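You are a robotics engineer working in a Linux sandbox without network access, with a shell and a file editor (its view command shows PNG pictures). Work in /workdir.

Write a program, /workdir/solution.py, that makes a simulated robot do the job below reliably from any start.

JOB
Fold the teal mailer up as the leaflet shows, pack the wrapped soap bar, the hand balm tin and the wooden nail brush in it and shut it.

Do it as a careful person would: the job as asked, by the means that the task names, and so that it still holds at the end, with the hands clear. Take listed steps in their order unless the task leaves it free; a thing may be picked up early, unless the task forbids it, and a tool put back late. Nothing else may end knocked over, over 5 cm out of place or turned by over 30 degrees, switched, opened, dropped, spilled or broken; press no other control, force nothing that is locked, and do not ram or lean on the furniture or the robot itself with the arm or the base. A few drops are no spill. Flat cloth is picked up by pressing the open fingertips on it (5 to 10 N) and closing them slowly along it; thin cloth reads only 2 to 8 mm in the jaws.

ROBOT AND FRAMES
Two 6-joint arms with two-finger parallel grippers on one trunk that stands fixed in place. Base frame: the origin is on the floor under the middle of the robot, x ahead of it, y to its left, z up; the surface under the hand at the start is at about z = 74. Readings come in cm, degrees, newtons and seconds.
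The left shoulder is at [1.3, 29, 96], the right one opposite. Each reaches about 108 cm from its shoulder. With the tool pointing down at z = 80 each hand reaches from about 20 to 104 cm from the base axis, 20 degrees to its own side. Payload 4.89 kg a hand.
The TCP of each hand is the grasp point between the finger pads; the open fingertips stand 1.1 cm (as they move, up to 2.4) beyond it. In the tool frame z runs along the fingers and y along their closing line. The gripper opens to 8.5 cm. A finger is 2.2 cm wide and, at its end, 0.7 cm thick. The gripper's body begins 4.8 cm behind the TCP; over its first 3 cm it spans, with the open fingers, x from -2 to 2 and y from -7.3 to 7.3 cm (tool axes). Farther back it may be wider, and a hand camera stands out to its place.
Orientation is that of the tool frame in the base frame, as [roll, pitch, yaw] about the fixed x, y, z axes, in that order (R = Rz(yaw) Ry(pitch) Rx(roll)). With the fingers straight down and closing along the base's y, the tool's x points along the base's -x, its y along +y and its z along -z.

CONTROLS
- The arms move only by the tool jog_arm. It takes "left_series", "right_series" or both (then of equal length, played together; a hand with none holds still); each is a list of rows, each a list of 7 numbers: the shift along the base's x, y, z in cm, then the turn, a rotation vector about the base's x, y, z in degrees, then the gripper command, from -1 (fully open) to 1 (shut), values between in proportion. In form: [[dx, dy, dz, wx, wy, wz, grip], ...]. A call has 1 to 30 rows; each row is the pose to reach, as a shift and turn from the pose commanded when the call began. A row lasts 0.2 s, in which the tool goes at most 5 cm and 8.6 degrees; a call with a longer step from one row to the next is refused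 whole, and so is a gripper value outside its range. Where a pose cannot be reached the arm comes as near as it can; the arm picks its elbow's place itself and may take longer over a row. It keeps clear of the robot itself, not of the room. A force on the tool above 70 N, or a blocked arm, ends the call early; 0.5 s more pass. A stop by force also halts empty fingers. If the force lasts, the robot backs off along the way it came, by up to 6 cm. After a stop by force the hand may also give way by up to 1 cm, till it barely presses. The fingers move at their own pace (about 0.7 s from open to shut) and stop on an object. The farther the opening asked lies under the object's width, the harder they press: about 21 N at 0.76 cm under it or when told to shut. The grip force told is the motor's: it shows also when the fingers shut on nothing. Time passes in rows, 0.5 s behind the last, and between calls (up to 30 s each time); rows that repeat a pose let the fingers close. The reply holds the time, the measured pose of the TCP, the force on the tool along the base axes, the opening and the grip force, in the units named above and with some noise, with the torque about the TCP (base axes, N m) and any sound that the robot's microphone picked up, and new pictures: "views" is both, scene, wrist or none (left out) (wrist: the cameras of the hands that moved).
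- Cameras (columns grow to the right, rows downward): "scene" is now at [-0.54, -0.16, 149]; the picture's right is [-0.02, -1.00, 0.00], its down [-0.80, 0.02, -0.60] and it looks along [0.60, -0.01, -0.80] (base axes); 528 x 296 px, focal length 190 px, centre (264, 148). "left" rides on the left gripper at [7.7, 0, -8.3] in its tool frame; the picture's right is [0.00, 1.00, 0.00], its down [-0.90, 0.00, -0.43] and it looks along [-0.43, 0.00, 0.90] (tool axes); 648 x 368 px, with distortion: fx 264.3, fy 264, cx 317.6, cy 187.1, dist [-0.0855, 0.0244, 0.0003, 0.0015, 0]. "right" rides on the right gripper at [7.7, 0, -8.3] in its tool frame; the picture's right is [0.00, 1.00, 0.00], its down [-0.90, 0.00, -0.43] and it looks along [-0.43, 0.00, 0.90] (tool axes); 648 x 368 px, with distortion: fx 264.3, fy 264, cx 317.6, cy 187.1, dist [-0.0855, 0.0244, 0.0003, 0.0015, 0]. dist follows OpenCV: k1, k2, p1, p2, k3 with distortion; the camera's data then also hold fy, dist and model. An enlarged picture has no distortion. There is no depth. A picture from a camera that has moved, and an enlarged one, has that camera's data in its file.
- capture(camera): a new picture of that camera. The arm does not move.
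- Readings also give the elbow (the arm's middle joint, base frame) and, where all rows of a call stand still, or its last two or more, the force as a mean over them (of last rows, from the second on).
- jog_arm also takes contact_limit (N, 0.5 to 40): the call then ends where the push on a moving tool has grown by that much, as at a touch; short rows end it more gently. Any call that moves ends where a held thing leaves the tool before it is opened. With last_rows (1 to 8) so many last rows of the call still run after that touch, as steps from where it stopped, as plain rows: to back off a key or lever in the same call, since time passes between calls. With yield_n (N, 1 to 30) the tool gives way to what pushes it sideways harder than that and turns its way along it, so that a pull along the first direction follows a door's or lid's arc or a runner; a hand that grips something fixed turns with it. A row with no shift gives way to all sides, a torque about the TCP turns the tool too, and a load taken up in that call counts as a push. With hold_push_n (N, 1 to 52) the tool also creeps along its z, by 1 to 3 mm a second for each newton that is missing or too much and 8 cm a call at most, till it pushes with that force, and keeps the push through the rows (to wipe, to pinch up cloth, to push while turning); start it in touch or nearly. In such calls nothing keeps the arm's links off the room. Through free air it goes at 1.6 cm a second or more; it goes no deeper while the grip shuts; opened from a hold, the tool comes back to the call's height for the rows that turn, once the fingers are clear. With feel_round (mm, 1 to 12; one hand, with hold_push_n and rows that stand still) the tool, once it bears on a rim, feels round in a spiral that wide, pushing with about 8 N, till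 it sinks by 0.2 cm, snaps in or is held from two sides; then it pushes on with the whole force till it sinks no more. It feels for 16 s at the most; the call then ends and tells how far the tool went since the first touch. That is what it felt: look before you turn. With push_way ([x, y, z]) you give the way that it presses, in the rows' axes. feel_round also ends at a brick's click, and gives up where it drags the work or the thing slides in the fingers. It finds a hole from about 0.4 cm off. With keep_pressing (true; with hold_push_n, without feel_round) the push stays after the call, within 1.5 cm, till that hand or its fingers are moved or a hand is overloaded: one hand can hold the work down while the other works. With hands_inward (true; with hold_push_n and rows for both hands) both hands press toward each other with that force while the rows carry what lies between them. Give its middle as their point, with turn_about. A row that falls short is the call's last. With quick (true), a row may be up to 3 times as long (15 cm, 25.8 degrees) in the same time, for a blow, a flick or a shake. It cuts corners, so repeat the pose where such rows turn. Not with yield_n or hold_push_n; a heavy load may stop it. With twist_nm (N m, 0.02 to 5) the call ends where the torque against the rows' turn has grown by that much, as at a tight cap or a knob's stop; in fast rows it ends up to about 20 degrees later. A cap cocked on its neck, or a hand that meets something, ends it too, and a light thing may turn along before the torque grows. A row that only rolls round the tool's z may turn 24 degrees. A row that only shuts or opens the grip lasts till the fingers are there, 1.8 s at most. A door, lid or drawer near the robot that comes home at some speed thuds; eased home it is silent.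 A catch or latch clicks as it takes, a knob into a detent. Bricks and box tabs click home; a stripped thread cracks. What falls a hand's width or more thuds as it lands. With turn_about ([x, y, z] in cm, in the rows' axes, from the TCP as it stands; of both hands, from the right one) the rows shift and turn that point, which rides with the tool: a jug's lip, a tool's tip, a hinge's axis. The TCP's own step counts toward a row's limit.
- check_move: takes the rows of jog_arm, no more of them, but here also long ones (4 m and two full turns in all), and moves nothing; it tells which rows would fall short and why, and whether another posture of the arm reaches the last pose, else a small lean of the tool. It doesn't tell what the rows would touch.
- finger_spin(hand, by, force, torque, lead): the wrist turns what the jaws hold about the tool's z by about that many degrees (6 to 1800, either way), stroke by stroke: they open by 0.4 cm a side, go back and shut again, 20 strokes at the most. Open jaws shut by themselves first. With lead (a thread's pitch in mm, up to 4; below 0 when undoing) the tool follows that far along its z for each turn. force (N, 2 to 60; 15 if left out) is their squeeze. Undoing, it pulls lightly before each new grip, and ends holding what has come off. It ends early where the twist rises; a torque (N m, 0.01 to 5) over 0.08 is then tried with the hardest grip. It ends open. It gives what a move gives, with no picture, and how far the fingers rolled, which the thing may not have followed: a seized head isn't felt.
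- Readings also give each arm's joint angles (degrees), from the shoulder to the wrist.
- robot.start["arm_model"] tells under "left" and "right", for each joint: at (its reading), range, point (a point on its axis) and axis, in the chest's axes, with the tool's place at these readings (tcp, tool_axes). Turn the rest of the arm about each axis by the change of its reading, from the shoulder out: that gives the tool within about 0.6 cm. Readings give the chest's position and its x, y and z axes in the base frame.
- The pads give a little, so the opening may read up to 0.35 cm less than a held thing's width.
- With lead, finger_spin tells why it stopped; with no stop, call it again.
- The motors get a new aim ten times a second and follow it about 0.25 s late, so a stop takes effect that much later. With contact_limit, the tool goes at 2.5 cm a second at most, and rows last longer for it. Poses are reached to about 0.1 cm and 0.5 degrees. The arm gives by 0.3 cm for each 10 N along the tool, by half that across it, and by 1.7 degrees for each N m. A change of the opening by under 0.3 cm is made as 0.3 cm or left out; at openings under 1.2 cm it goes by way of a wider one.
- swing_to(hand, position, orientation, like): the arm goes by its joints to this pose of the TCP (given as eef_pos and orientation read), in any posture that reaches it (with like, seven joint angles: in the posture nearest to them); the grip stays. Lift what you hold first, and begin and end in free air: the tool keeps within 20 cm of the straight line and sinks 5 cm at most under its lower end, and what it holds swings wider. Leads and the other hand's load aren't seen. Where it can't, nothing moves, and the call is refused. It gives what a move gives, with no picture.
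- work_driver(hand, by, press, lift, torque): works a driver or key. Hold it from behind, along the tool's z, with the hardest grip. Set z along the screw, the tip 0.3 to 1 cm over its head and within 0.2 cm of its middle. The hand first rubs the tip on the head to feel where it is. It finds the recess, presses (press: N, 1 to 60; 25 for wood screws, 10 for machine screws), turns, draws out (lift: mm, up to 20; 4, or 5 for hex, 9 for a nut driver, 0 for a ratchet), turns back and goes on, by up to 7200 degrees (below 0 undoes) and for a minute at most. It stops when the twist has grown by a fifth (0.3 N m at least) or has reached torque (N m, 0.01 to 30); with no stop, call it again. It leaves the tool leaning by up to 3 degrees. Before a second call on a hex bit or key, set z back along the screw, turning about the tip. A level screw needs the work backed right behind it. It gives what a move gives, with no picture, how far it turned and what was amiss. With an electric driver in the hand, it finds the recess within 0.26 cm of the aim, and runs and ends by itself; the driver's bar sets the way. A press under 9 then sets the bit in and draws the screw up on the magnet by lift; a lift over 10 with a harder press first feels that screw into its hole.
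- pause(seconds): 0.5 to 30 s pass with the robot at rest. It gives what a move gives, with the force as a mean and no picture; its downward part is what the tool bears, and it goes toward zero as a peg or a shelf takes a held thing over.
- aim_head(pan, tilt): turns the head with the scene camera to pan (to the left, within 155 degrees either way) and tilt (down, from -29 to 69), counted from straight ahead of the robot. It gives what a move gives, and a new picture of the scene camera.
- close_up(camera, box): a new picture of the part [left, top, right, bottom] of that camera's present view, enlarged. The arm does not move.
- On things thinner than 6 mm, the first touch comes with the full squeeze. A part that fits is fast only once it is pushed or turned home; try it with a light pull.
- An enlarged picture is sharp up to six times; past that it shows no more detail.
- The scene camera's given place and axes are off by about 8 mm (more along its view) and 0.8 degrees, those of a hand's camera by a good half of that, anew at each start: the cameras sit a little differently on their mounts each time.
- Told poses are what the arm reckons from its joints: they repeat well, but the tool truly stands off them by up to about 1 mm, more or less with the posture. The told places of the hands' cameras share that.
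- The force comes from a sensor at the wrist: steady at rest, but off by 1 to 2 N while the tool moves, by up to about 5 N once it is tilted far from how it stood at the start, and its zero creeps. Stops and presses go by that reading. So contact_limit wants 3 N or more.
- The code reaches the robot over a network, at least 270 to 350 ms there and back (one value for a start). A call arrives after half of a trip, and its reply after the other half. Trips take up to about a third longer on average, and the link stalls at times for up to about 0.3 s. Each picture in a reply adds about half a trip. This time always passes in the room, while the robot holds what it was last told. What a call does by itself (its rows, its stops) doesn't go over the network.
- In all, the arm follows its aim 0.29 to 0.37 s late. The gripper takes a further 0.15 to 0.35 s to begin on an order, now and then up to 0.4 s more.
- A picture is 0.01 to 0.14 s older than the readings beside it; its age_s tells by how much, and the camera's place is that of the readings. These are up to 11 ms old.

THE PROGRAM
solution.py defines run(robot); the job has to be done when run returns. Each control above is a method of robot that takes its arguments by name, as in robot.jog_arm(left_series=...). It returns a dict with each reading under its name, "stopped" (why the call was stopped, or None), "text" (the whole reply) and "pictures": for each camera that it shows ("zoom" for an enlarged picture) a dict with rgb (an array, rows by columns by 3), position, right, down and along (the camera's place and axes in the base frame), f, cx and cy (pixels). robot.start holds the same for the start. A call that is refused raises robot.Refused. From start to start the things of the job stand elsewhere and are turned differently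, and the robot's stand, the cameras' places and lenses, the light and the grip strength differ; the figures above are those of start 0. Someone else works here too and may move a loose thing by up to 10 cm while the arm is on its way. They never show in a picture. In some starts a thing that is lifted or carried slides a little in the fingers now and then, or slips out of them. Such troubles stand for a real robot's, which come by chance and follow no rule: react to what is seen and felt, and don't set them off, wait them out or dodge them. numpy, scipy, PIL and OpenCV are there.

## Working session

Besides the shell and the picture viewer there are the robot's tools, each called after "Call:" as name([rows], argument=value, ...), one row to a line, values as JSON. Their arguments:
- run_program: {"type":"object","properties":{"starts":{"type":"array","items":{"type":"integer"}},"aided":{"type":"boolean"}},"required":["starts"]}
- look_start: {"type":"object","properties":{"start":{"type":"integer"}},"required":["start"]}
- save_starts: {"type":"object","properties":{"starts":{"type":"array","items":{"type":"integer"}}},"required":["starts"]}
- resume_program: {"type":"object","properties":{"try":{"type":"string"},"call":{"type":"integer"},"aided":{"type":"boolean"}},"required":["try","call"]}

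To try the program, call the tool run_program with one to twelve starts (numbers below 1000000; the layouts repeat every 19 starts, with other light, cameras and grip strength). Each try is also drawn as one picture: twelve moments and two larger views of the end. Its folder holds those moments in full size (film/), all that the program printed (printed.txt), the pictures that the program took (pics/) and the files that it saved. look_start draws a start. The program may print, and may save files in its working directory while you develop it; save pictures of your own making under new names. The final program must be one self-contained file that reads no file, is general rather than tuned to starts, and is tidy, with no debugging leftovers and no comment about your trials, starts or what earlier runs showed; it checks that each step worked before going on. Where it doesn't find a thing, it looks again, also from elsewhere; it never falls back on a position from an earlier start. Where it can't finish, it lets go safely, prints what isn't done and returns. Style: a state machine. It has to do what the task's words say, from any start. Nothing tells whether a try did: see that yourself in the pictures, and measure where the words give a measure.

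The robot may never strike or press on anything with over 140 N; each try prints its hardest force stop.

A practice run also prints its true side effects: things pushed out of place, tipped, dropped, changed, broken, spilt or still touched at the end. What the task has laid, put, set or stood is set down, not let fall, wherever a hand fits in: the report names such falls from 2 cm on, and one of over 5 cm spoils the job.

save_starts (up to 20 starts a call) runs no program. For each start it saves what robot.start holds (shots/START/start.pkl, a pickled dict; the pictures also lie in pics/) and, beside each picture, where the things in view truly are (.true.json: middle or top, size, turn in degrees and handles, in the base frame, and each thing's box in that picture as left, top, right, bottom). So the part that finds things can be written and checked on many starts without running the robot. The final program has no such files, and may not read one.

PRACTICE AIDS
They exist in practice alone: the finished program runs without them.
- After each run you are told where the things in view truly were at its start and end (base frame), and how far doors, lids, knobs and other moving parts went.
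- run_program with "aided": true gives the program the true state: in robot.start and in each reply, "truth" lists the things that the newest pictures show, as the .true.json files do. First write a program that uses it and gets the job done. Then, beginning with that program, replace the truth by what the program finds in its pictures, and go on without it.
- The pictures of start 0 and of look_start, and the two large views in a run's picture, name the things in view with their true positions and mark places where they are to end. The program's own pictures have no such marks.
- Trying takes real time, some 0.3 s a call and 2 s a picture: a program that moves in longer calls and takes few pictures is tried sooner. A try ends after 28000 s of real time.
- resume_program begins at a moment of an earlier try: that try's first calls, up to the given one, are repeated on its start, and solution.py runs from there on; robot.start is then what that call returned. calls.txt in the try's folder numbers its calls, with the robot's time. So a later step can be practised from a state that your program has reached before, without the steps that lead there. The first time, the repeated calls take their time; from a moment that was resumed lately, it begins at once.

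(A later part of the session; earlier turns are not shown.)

View /workdir/dev/m.png

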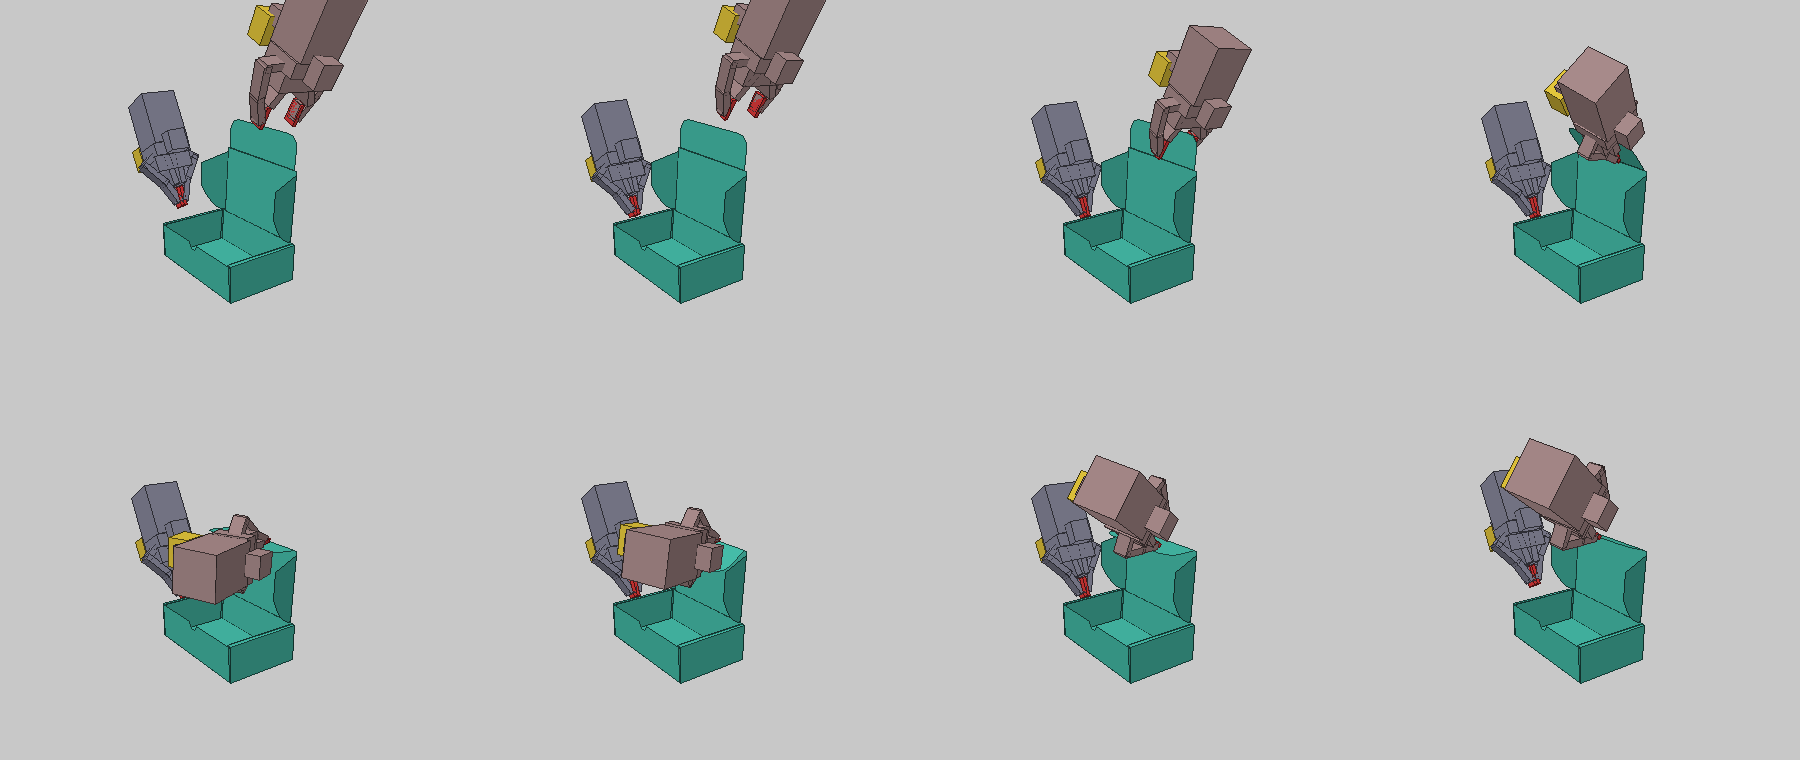

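```bash
cd /workdir; ls; ls src dev; cat src/10_base.py src/20_model.py
```

```text
dev
pics
runs
shots
solution.py
src
start0
dev:
a.png
b.png
chk.py
dry.py
e1.py
e2.py
e3.py
e4.py
e5.py
e6.py
e7.py
e8.py
e9.py
geo.py
kin.py
lib0.py
m.png
mk.sh
mont.py
sheet.png
shim.py
t1.py
t2.py
t3.py
t4.py
tab.py
top.py
x1.py
x2.py

src:
10_base.py
20_model.py
30_hands.py
50_fold.py
"""Fold a roll-end mailer from its flat blank, pack three things in it and shut it.

Lengths are in cm, angles in degrees, forces in newtons.  The box frame has its
origin on the table under the middle of the base panel, X towards the lid, Y to the left.
"""
import re
from collections import namedtuple

import cv2
import numpy as np
from scipy import ndimage
from scipy.optimize import least_squares
from scipy.spatial.transform import Rotation

EX, EY, EZ = np.eye(3)
LEFT, RIGHT = 1, -1
HAND = {LEFT: "left", RIGHT: "right"}


class Setback(Exception):
    """A step did not go as planned; the hands withdraw and the scene is looked at again."""


class GiveUp(Exception):
    """The job cannot be finished."""


# ---------------------------------------------------------------- geometry

def vec(*values):
    return np.array(values, float)


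def unit(v):
    v = np.asarray(v, float)
    return v / np.linalg.norm(v)


def rot(axis, degrees):
    x, y, z = unit(axis)
    k = np.array([[0, -z, y], [z, 0, -x], [-y, x, 0]])
    a = np.radians(degrees)
    return np.eye(3) + np.sin(a) * k + (1 - np.cos(a)) * k @ k


def aim(fingers, camera):
    """Tool orientation with the fingers along one direction and the camera towards another."""
    z = unit(fingers)
    x = unit(np.asarray(camera, float) - z * np.dot(camera, z))
    return np.c_[x, np.cross(z, x), z]


def bearing(degrees):
    return vec(np.cos(np.radians(degrees)), np.sin(np.radians(degrees)), 0)


def lean(towards, degrees):
    """Rotation that tips the top of an upright thing towards a level direction."""
    return rot(np.cross(EZ, towards), degrees)


def wrap(degrees, period=360.0):
    return (degrees + period / 2) % period - period / 2


# ---------------------------------------------------------------- the mailer

CARD = 0.31
BASE_X, BASE_Y = 6.65, 10.83
WALL_Y, FRONT_X = 10.5, 13.1
LID_X, LID_Y, TUCK_X, TUCK_END = 13.12, 9.69, 26.1, 31.95
WING_END, EAR_END = 15.2, 16.5
TOP_Y, INNER_Y, INNER_END = 17.33, 18.01, 24.2

Panel = namedtuple("Panel", "parent hinge outward outline")


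def _panels():
    def across(half):
        return half + [(x, -y) for x, y in half[::-1]]

    notch = [(-FRONT_X + 1.1 * np.sin(a), 1.1 * np.cos(a)) for a in (0, 0.6, 1.2)]
    corner = [(TUCK_END - 2.2 + 2.2 * np.sin(a), 7.0 + 2.2 * np.cos(a)) for a in np.linspace(0, np.pi / 2, 4)]
    panels = {
        "base": Panel(None, None, None, across([(-BASE_X, BASE_Y), (BASE_X, BASE_Y)])),
        "front": Panel("base", -BASE_X * EX, -EX, across([(-BASE_X, WALL_Y), (-FRONT_X, WALL_Y)] + notch)),
        "back": Panel("base", BASE_X * EX, EX, across([(BASE_X, WALL_Y), (LID_X, WALL_Y)])),
        "lid": Panel("back", LID_X * EX, EX, across([(LID_X, LID_Y), (TUCK_X, LID_Y)])),
        "tuck": Panel("lid", TUCK_X * EX, EX, across([(TUCK_X, 9.2)] + corner)),
    }
    ear = [(6.9, WALL_Y), (6.95, EAR_END), (11.35, EAR_END), (12.65, 14.15), (12.95, WALL_Y)]
    wing = [(13.4, LID_Y), (13.55, 10.6), (14.2, 11.8), (15.2, 12.9), (16.8, 14.1),
            (18.7, WING_END), (23.5, WING_END), (25.35, LID_Y)]
    sides = {
        "front ear": ("front", WALL_Y, [(-x, y) for x, y in ear]),
        "back ear": ("back", WALL_Y, ear),
        "wing": ("lid", LID_Y, wing),
        "outer": ("base", BASE_Y, [(-6.8, BASE_Y), (-6.8, TOP_Y), (6.8, TOP_Y), (6.8, BASE_Y)]),
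        "top": ("outer", TOP_Y, [(-6.8, TOP_Y), (-6.8, INNER_Y), (6.8, INNER_Y), (6.8, TOP_Y)]),
        "inner": ("top", INNER_Y, [(-6.4, INNER_Y), (-6.1, INNER_END), (6.1, INNER_END), (6.4, INNER_Y)]),
    }
    for side in HAND:
        for name, (parent, y, outline) in sides.items():
            panels[name, side] = Panel((parent, side) if parent in sides else parent, side * y * EY,
                                       side * EY, [(x, side * y) for x, y in outline])
    return panels


PANELS = _panels()
HINGES = [name for name in PANELS if name != "base"]


def fold_frames(angles):
    """For each panel, the rotation and shift that take it from the flat blank to its folded place."""
    frames = {"base": (np.eye(3), np.zeros(3))}
    for name in HINGES:
        panel = PANELS[name]
        R, t = frames[panel.parent]
        if angles.get(name):
            pivot = panel.hinge + EZ * CARD / 2
            turn = rot(np.cross(panel.outward, EZ), angles[name])
            R, t = R @ turn, t + R @ (pivot - turn @ pivot)
        frames[name] = R, t
    return frames


def outside_of(name, x, y, angles):
    """A point of the flat blank on a panel's outer face once folded, and the normal into that face."""
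    R, t = fold_frames(angles)[name]
    return R @ vec(x, y, 0) + t, R[:, 2]
```

```bash
cd /workdir; cat src/30_hands.py
```

```text
# ---------------------------------------------------------------- the hands

OPEN = 8.53
PAD_X, PAD_Y = 1.1, 0.65

# tip: middle between the fingertips; pace: cm a row on the way here; wait: rows to stay
Pose = namedtuple("Pose", "tip R width pace wait", defaults=(4.0, 0))


def reach(width):
    """How far the fingertips stand beyond the TCP at this opening."""
    return np.sqrt(5.75 ** 2 - (3.7 - (OPEN - width) / 2) ** 2) - 3.3


def moved(pose, shift=0.0, pace=4.0, wait=0, **changes):
    return pose._replace(tip=pose.tip + shift, pace=pace, wait=wait, **changes)


def touching(point, into, R, width, pace=4.0, wait=0, finger=None):
    """The pose in which the fingertips touch a plane at a point, coming along its normal."""
    span = PAD_X * np.sign(np.round(R[:, 0] @ into, 3)) * R[:, 0]
    if finger is None:
        finger = np.sign(np.round(R[:, 1] @ into, 3))
    return Pose(point - span - finger * (width / 2 + 0.4) * R[:, 1], R, width, pace, wait)


class Hands:
    """Moves both hands through poses that are given in a work frame."""

    def __init__(self, robot):
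        self.robot = robot
        self.reply = robot.start
        self.origin, self.axes = np.zeros(3), np.eye(3)
        self.goal = {}
        self.carrying = False
        self.width = {side: self.opening(side) for side in HAND}
        for side in HAND:
            self.resync(side)

    def call(self, name, **arguments):
        try:
            reply = getattr(self.robot, name)(**arguments)
        except self.robot.Refused as refusal:
            raise Setback(f"{name} was refused: {refusal}")
        if "left_eef_pos" in reply:
            self.reply = reply
        return reply

    def use_frame(self, origin, heading):
        self.origin, self.axes = np.asarray(origin, float), rot(EZ, heading)

    def _tool(self, side):
        turn = Rotation.from_euler("xyz", self.reply[HAND[side] + "_orientation"], degrees=True)
        return np.array(self.reply[HAND[side] + "_eef_pos"]), turn.as_matrix()

    def _in_frame(self, tcp, R, width):
        return Pose(self.axes.T @ (tcp + R[:, 2] * reach(width) - self.origin), self.axes.T @ R, width)

    def _in_base(self, pose):
        R = self.axes @ pose.R
        return self.origin + self.axes @ pose.tip - R[:, 2] * reach(pose.width), R

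    def resync(self, side):
        self.goal[side] = self._tool(side)

    def opening(self, side):
        return float(np.clip(self.reply[HAND[side] + "_width"], 0, OPEN))

    def pose(self, side):
        """The pose that the hand was last told."""
        return self._in_frame(*self.goal[side], self.width[side])

    def measured(self, side):
        return self._in_frame(*self._tool(side), self.opening(side))

    def force(self, side):
        name = HAND[side]
        return self.axes.T @ np.array(self.reply.get(name + "_mean force", self.reply[name + "_contact_force"]))

    def _steps(self, side, path):
        steps, last = [], self.pose(side)
        for pose in path:
            turn = Rotation.from_matrix(pose.R @ last.R.T).as_rotvec()
            way = max(np.linalg.norm(pose.tip - last.tip) / pose.pace, np.degrees(np.linalg.norm(turn)) / 8.0,
                      np.linalg.norm(self._in_base(pose)[0] - self._in_base(last)[0]) / 4.5)
            count = max(1, int(np.ceil(way - 1e-6)))
            for share in np.arange(1, count + 1) / count:
                steps.append(Pose(last.tip + share * (pose.tip - last.tip),
                                  Rotation.from_rotvec(share * turn).as_matrix() @ last.R,
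                                  last.width + share * (pose.width - last.width)))
            steps += steps[-1:] * pose.wait
            last = pose
        return steps

    def _rows(self, side, steps):
        tcp0, R0 = self.goal[side]
        rows = []
        for pose in steps:
            tcp, R = self._in_base(pose)
            turn = Rotation.from_matrix(R @ R0.T).as_rotvec(degrees=True)
            rows.append([*map(float, tcp - tcp0), *map(float, turn), float(np.clip(1 - 2 * pose.width / OPEN, -1, 1))])
        return rows

    def move(self, paths, **options):
        """Plays a list of poses for each given hand.  Tells whether a touch ended the move."""
        steps = {side: self._steps(side, path) for side, path in paths.items()}
        count = max(map(len, steps.values()))
        steps = {side: path + path[-1:] * (count - len(path)) for side, path in steps.items()}
        first = 0
        while first < count:
            part = {side: path[first:first + 30] for side, path in steps.items()}
            series = {HAND[side] + "_series": self._rows(side, path) for side, path in part.items()}
            stopped = self.call("jog_arm", **series, **options)["stopped"]
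            row = re.search(r"row (\d+)", stopped or "")
            played = int(row.group(1)) if row else 30
            short = False
            for side, path in part.items():
                last = path[:played][-1]
                self.goal[side], self.width[side] = self._in_base(last), last.width
                short |= np.linalg.norm(self._tool(side)[0] - self.goal[side][0]) > 2.2
            if stopped or short:
                for side in HAND if stopped else part:
                    self.resync(side)
                if stopped and "left the tool" in stopped and not self.carrying:
                    played = max(played - 1, 1)
                elif stopped and "contact_limit" in options:
                    return True
                else:
                    raise Setback(f"a move ended early: {stopped or 'out of reach'}")
            first += played
        return False

    def feel(self, side, way, limit=3.0, pace=0.25):
        """Goes along a way till the hand touches something.  Tells whether it did."""
        return self.move({side: [moved(self.pose(side), way, pace)]}, contact_limit=limit)

    def press(self, side, newtons, way=-EZ, rows=5, then=()):
        """Presses along a way, also through some further poses, and keeps the push after the call."""
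        self.move({side: [moved(self.pose(side), wait=rows), *then]}, hold_push_n=newtons, keep_pressing=True,
                  push_way=[float(v) for v in self.axes @ way])
        self.resync(side)

    def lift(self, side, height=2.5):
        """Ends a press."""
        self.resync(side)
        self.move({side: [moved(self.pose(side), height * EZ, 1.0, 1)]})
        self.resync(side)
```

```bash
cd /workdir; cat src/50_fold.py
```

```text
# ---------------------------------------------------------------- folding

OVERFOLD = 138.0
DWELL = 3.0


def leaning(side, degrees):
    """A hand that leans out to its own side, its camera uppermost, its fingers spread along X."""
    return lean(side * EY, degrees) @ aim(-EZ, -side * EY)


UPRIGHT = aim(-EZ, -EX)


class Grab:
    """Where and how a hand meets the edge of a flat flap.

    edge: the point for the first fingertip; along: the way from it to the second one;
    rise: how far the first one lifts the edge; drift: how the edge shifts while it is raised.
    """

    def __init__(self, edge, inward, along, upright, width, rise, drift, tilt):
        self.edge, self.inward, self.along, self.upright = edge, inward, along, upright
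        self.width, self.rise, self.drift, self.tilt = width, rise, drift, tilt
        span = width + PAD_Y
        face, towards = np.sign(upright[:, 0] @ inward), np.sign(upright[:, 1] @ along)
        self.yaw = np.degrees(0.4 / span) * np.sign(np.cross(EZ, along) @ inward)
        self.roll = np.degrees(np.arcsin((rise - 0.1) / span))
        self.first = vec(face * PAD_X, -towards * span / 2, 0)
        self.second = vec(face * PAD_X, towards * span / 2, 0.1 - rise)
        self.hover = self.pose(edge - 0.9 * inward + 0.7 * EZ, self.first, -1)

    def pose(self, point, on_finger, yaw, roll=0.0, tilt=0.0, pace=0.6):
        """The pose with a point of a finger at a place; yaw, roll and tilt are shares of the full angles."""
        R = (lean(-self.inward, tilt * self.tilt) @ rot(np.cross(EZ, self.along), roll * self.roll)
             @ rot(EZ, yaw * self.yaw) @ self.upright)
        return Pose(point - R @ on_finger, R, self.width, pace)


def swung(pose, contact, hinge, degrees, with_hand=False, pace=1.5):
    """The pose in which a point of contact has been carried round a hinge of the flat blank."""
    panel = PANELS[hinge]
    turn = rot(np.cross(panel.outward, EZ), degrees)
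    arrived = panel.hinge + turn @ (contact - panel.hinge)
    if not with_hand:
        turn = np.eye(3)
    return Pose(arrived + turn @ (pose.tip - contact), turn @ pose.R, pose.width, pace)


def on_card(side, x, y, outward, backward=0.0):
    """The pose in which shut fingers stand on flat card."""
    return touching(vec(x, y, CARD), -EZ, lean(EX, backward) @ leaning(side, outward), 0.0)


class Folder:
    """The two-handed moves that fold the mailer.  All poses are in the box frame."""

    def __init__(self, hands):
        self.hands = hands

    def standby(self, side):
        return Pose(vec(-6, side * 27, 20), UPRIGHT, 0.0)

    def withdraw(self, paths=None):
        """Takes both hands to where they wait, by way of any given poses."""
        self.hands.move({side: [*(paths or {}).get(side, ()), self.standby(side)] for side in HAND})

    def hold_down(self, side, spot, newtons, other=()):
        """Presses on a spot, while the other hand goes through some poses, and checks that it bears on the card."""
        hands = self.hands
        paths = {side: [moved(spot, -11 * spot.R[:, 2]), moved(spot, 0.3 * EZ, wait=1)], -side: other}
        hands.move({hand: path for hand, path in paths.items() if path})
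        hands.press(side, newtons, rows=7)
        height = hands.measured(side).tip[2] - spot.tip[2]
        print('      hold',height,hands.force(side))
        if not -1.2 < height < 0.6 or hands.force(side)[2] < 0.5 * newtons:
            raise Setback(f"the holding hand presses with {hands.force(side)[2]:.0f} N at {height:.1f} cm")

    def let_go(self, side):
        """Ends a press.  Returns the pose from which the hand can go anywhere."""
        self.hands.lift(side)
        pose = self.hands.pose(side)
        return moved(pose, -9 * pose.R[:, 2])

    def get_under(self, side, grab, newtons=6.0):
        """Gets both fingertips under the edge of a flap that lies flat.

        The first fingertip is set against the cut edge and lifts it a little by friction as
        the hand rolls; the second one, still on the table, then takes the edge on its face.
        Returns the pose at the end and the point at which the edge rests on the fingers.
        """
        hands = self.hands

        def now():
            pose = hands.measured(side)
            return pose.tip + pose.R @ grab.first

        if not hands.feel(side, -1.6 * EZ):
            raise Setback("the table was not felt beside the flap")
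        hands.move({side: [grab.pose(grab.edge - 0.25 * grab.inward + (now()[2] + 0.04) * EZ, grab.first, -1, pace=0.3)]})
        hands.press(side, newtons, grab.inward, 8)
        start = now()
        print('      edge felt at',start-grab.edge,hands.force(side),hands.force(-side))
        if abs((start - grab.edge) @ grab.inward) > 1.2:
            raise Setback("the flap's edge was not felt")
        start += 0.12 * grab.inward
        roll = [grab.pose(start + k * grab.rise * EZ, grab.first, -1, k, pace=0.5) for k in (0, 0.33, 0.66, 1)]
        level = grab.pose(start + grab.rise * EZ, grab.first, 0, 1)
        taken = level.tip + level.R @ grab.second + 0.05 * grab.inward
        tilting = [grab.pose(taken + k * 1.7 * EZ + k * (0.4 + 0.6 * k) * grab.drift * grab.inward, grab.second, 1, 1, k)
                   for k in (0, 0.5, 1)]
        raised = taken + 1.9 * EZ + (grab.drift + 0.9) * grab.inward
        last = grab.pose(raised, grab.second, 0, 0, 1)
        hands.move({side: roll + [level] + tilting + [last]})
        return last

    def arc(self, panel, x, y, states, R, width, pace=2.0):
        """Poses that push on a point of a panel's outer face through a list of fold states."""
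        return [touching(*outside_of(panel, x, y, angles), R, width, pace) for angles in states]

    def overfold(self, side, arc, seconds=DWELL):
        self.hands.move({side: arc})
        self.hands.call("pause", seconds=seconds)

    def front_wall(self):
        hands = self.hands
        grab = Grab(vec(-FRONT_X, -3.6, 0), EX, EY, UPRIGHT, 6.6, 1.1, 0.6, 38)
        self.hold_down(RIGHT, on_card(RIGHT, 2.5, -1, 20, 25), 36, [moved(grab.hover, 10 * EZ), moved(grab.hover, wait=1)])
        under = self.get_under(LEFT, grab, 10.0)
        DBG('under')
        arc = self.arc("front", -11.7, 0, [{"front": a} for a in np.linspace(45, OVERFOLD - 3, 8)], under.R, under.width)
        hands.move({LEFT: arc})
        hands.press(LEFT, 11, outside_of("front", 0, 0, {"front": OVERFOLD})[1], 14)
        DBG('over')
        back = arc[::-1][:7]
        hands.move({LEFT: back + [moved(back[-1], vec(-2, 0, 8))]})
        self.withdraw({RIGHT: [self.let_go(RIGHT)]})

    def back_wall(self):
        hands = self.hands
        grab = Grab(vec(19.6, WING_END, 0), -EY, EX, leaning(LEFT, 0), 2.6, 1.1, 0.7, 48)
        self.hold_down(RIGHT, on_card(RIGHT, -0.4, -3, 35), 46, [moved(grab.hover, 12 * EZ), moved(grab.hover, wait=1)])
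        under = self.get_under(LEFT, grab, 7.0)
        DBG('under')
        crease = vec(21.0, LID_Y + 1.3, 1.1)
        rise = []
        for angle in (5, 12, 20, 32, 44, 56, 68, 80):
            R = rot(under.R[:, 0], -0.55 * angle) @ under.R
            rise.append(swung(Pose(crease - PAD_X * R[:, 0], R, 1.0), crease, "back", angle, True, 1.2))
        hands.move({LEFT: rise})
        DBG('rise')
        R = lean(EX, 15) @ leaning(LEFT, 45)
        behind = lean(EX, 15) @ leaning(LEFT, 35)
        over = [self.arc("lid", x, y, [{"back": a}], turn, 0.0, 3.0)[0] for a, x, y, turn in
                ((22, 21, 19, R), (22, 21, 9, R), (42, 21, 8.5, R), (58, 20.5, 8.5, R), (75, 20, 8, R), (90, 19, 8, behind),
                 (105, 17.5, 7, behind), (120, 16.5, 7, behind), (132, 16, 7, behind), (OVERFOLD + 2, 16, 7, behind))]
        hands.move({LEFT: rise[::-1][:6] + [moved(rise[2], 8 * EY)]})
        DBG('free')
        hands.lift(RIGHT)
        self.hold_down(RIGHT, on_card(RIGHT, 0, -20.5, 40), 24, over[:1])
        self.overfold(LEFT, over[1:])
        DBG('over')
        hands.move({LEFT: over[::-1][:7] + [moved(over[3], vec(2, 14, 2))]})
        self.withdraw({RIGHT: [self.let_go(RIGHT)]})

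    def on_base(self, side, y=2.8):
        """Where a hand holds the base down between the walls, its camera out of the other hand's way."""
        return touching(vec(-0.3, side * y, CARD), -EZ, lean(side * EY, 15) @ aim(-EZ, side * EY), 0.0)

    def ears(self, side, angles):
        hands = self.hands
        R = lean(-EX, 20) @ lean(side * EY, 45) @ UPRIGHT
        arcs = [self.arc((wall + " ear", side), x, side * 15.0,
                         [{**angles, (wall + " ear", side): a} for a in (-22, *np.linspace(10, OVERFOLD - 3, 7))], R, 0.0)
                for wall, x in (("front", -10.0), ("back", 10.0))]
        outside = [moved(arc[0], vec(0, side * 6, 2)) for arc in arcs]
        self.hold_down(-side, self.on_base(-side, 4.0), 24, [moved(outside[0], 9 * EZ), outside[0]])
        for arc, out in zip(arcs, outside):
            self.overfold(side, [out] + arc)
            DBG('ear over')
            hands.move({side: [arc[-2], arc[-3], arc[-4], moved(arc[-4], side * 7 * EY)]})
        self.withdraw({side: [moved(hands.pose(side), vec(-3, side * 2, 8))], -side: [self.let_go(-side)]})

    def side_wall(self, side):
        hands = self.hands
        outer, top, inner = ((name, side) for name in ("outer", "top", "inner"))
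        grab = Grab(vec(-3.6, side * 24.4, 0), -side * EY, EX, leaning(side, 0), 6.6, 1.2, 0.45, 48)
        self.hold_down(-side, self.on_base(-side), 34, [moved(grab.hover, 12 * EZ), moved(grab.hover, wait=1)])
        under = self.get_under(side, grab, 7.0)
        DBG('under')
        contact = vec(-1.5, side * 22.6, 0)
        arc = [Pose(outside_of(inner, *contact[:2], {outer: a})[0] - PAD_X * under.R[:, 0], under.R, 2.0, 1.2)
               for a in (16, 24, 33, 42)]
        arc += self.arc(inner, *contact[:2], [{outer: a} for a in (55, 70, 85)], under.R, 2.0)
        arc += self.arc(inner, contact[0], side * 19.5, [{outer: 94, top: 10, inner: 6}], under.R, 2.0)
        self.overfold(side, arc)
        DBG('up')
        hands.move({side: arc[:2:-1] + [moved(arc[3], vec(0, side * 6, 1))]})
        self.withdraw({side: [moved(arc[3], vec(0, side * 8, 8))], -side: [self.let_go(-side)]})

    def square_walls(self, side):
        """Draws the front and back wall upright by bearing on the corners of one side's ears and closing the fingers."""
        hands = self.hands
        spot = Pose(vec(0, side * 11.3, 6.9), aim(-EZ, side * EY), 8.4)
        hands.move({side: [moved(hands.pose(side), 10 * EZ), moved(spot, 4 * EZ), moved(spot, 0.4 * EZ, wait=1)]})
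        DBG('over ears')
        hands.press(side, 8, rows=7)
        on = hands.pose(side)
        hands.press(side, 8, rows=0, then=[moved(on, vec(0, 0, -0.2 * k), width=8.4 - 1.2 * k, wait=1) for k in (1, 2, 3)])

    def roll_side(self, side, square):
        hands = self.hands
        outer, top, inner = ((name, side) for name in ("outer", "top", "inner"))

        def pushing(angles, down, tilt, width=None, pace=0.5, wait=0):
            """The inner fingertip on the inner wall, so far down from its crease; with no width, the other one on the outer wall."""
            R = lean(side * EY, tilt) @ lean(-EX, 10) @ UPRIGHT
            across = R[:, 1] * np.sign(R[1, 1]) * side
            point, _ = outside_of(inner, -0.5, side * (INNER_Y + down), dict(zip((outer, top, inner), angles)))
            if width is None:
                width = (BASE_Y + 0.15 - abs(point[1])) / abs(across[1])
            return Pose(point + across * width / 2, R, width, pace, wait)

        start = moved(pushing((33, 0, 0), 2.0, 48, 4.5), vec(0, side * 1.0, 0), 2.0)
        self.hold_down(-side, self.on_base(-side), 24, [moved(start, vec(0, side * 9, 10)), moved(start, vec(0, side * 7, 0.5))])
        hands.move({side: [start] + [pushing(angles, 2.0, 48, 4.5, 1.5) for angles in
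                                     ((50, 0, 0), (65, 0, 0), (80, 0, 0), (90, 5, 5), (90, 20, 20), (90, 30, 38))]
                    + [pushing((90, 33, 52), 1.8, 48)]})
        DBG('rolled')
        if square:
            hands.lift(-side)
            self.square_walls(-side)
            DBG('drawn')
        hands.move({side: [pushing((90, 70, 24), 2.0, 44)]
                    + [pushing((90, *angles), 5.6, tilt, pace=1.0) for *angles, tilt in
                       ((72, 24, 26), (76, 35, 15), (80, 47, 5), (84, 58, 0), (86, 68, 0))]})
        DBG('half')
        clear = self.let_go(-side)
        pinch = pushing((90, 72, 106), 5.25, 0, 1.15, 0.25, 1)
        hands.move({side: [pushing((90, 80, 88), 5.45, 0), pinch, moved(pinch, wait=5, width=0.3), moved(pinch, wait=4)]})
        DBG('nearly')
        hands.move({side: [moved(pinch, -0.8 * EZ, 0.2, 3)]})
        DBG('slid')
        hands.move({side: [moved(pinch, 0.0, 0.3, 3, width=6.0), moved(pinch, 9 * EZ, 2.0, width=6.0)]})
        self.withdraw({side: [moved(pinch, 14 * EZ, width=6.0)], -side: [clear]})

    def press_home(self, side):
        """Presses on a rolled side wall to drive its tabs into their slots."""
        strip = Pose(vec(0, side * 10.5, 7.05), lean(-EX, 10) @ UPRIGHT, 0.0)
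        self.hands.move({side: [moved(strip, 7 * EZ), moved(strip, 0.6 * EZ, 1.5)]})
        self.hands.press(side, 34, rows=12)
        DBG('pressed')
        self.withdraw({side: [self.let_go(side)]})

    def wing(self, side, angles):
        hands = self.hands
        wing = "wing", side
        R = lean(EX, 4) @ lean(side * EY, 45) @ UPRIGHT
        arc = self.arc(wing, 16.6, side * 13.0, [{**angles, wing: a} for a in (-25, *np.linspace(10, OVERFOLD - 2, 8))], R, 0.0, 1.5)
        outside = moved(arc[0], vec(0, side * 7, 2))
        self.hold_down(-side, self.on_base(-side, 4.0), 24, [moved(outside, vec(-8, side * 3, 4)), outside])
        self.overfold(side, arc)
        DBG('wing over')
        hands.move({side: [arc[-2], arc[-3], arc[-4], arc[-5], moved(arc[-5], side * 7 * EY)]})
        self.withdraw({-side: [self.let_go(-side)]})

    def on_rim(self, side, x=0.0):
        """Where a hand holds the finished tray down by the outer top edge of a side wall, clear of the lid."""
        return Pose(vec(x, side * 11.45, 6.55), lean(side * EY, 30) @ aim(-EZ, side * EY), 0.0)

    def tuck(self, side, angles, slant=25):
        """Takes the tuck flap between the fingers and turns it forward about its crease."""
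        hands = self.hands

        def fork(angle, width, out=0.0, pace=1.5, wait=0):
            R, t = fold_frames({**angles, "tuck": angle})["tuck"]
            fingers = rot(EZ, side * slant) @ -EX
            tool = aim(fingers, -side * EY)
            return Pose(R @ (vec(TUCK_X + 1.6, side * 3.0, CARD / 2) - out * fingers) + t, R @ tool, width, pace, wait)

        above = fork(0, 6.0, 8.0, 4.0)
        self.hold_down(-side, self.on_rim(-side, -1.5), 30, [moved(above, vec(-8, side * 5, 0)), above])
        hands.move({side: [fork(0, 6.0), fork(0, 0.6, wait=4)]})
        DBG('forked')
        turn = [fork(a, 0.6) for a in np.linspace(12, 108, 9)]
        self.overfold(side, turn)
        DBG('tuck over')
        hands.move({side: turn[:3:-1] + [fork(60, 3.0, wait=3), fork(60, 3.0, 8.0, 2.5)]})
        self.withdraw({side: [moved(hands.pose(side), vec(-5, side * 10, 0))], -side: [self.let_go(-side)]})
```

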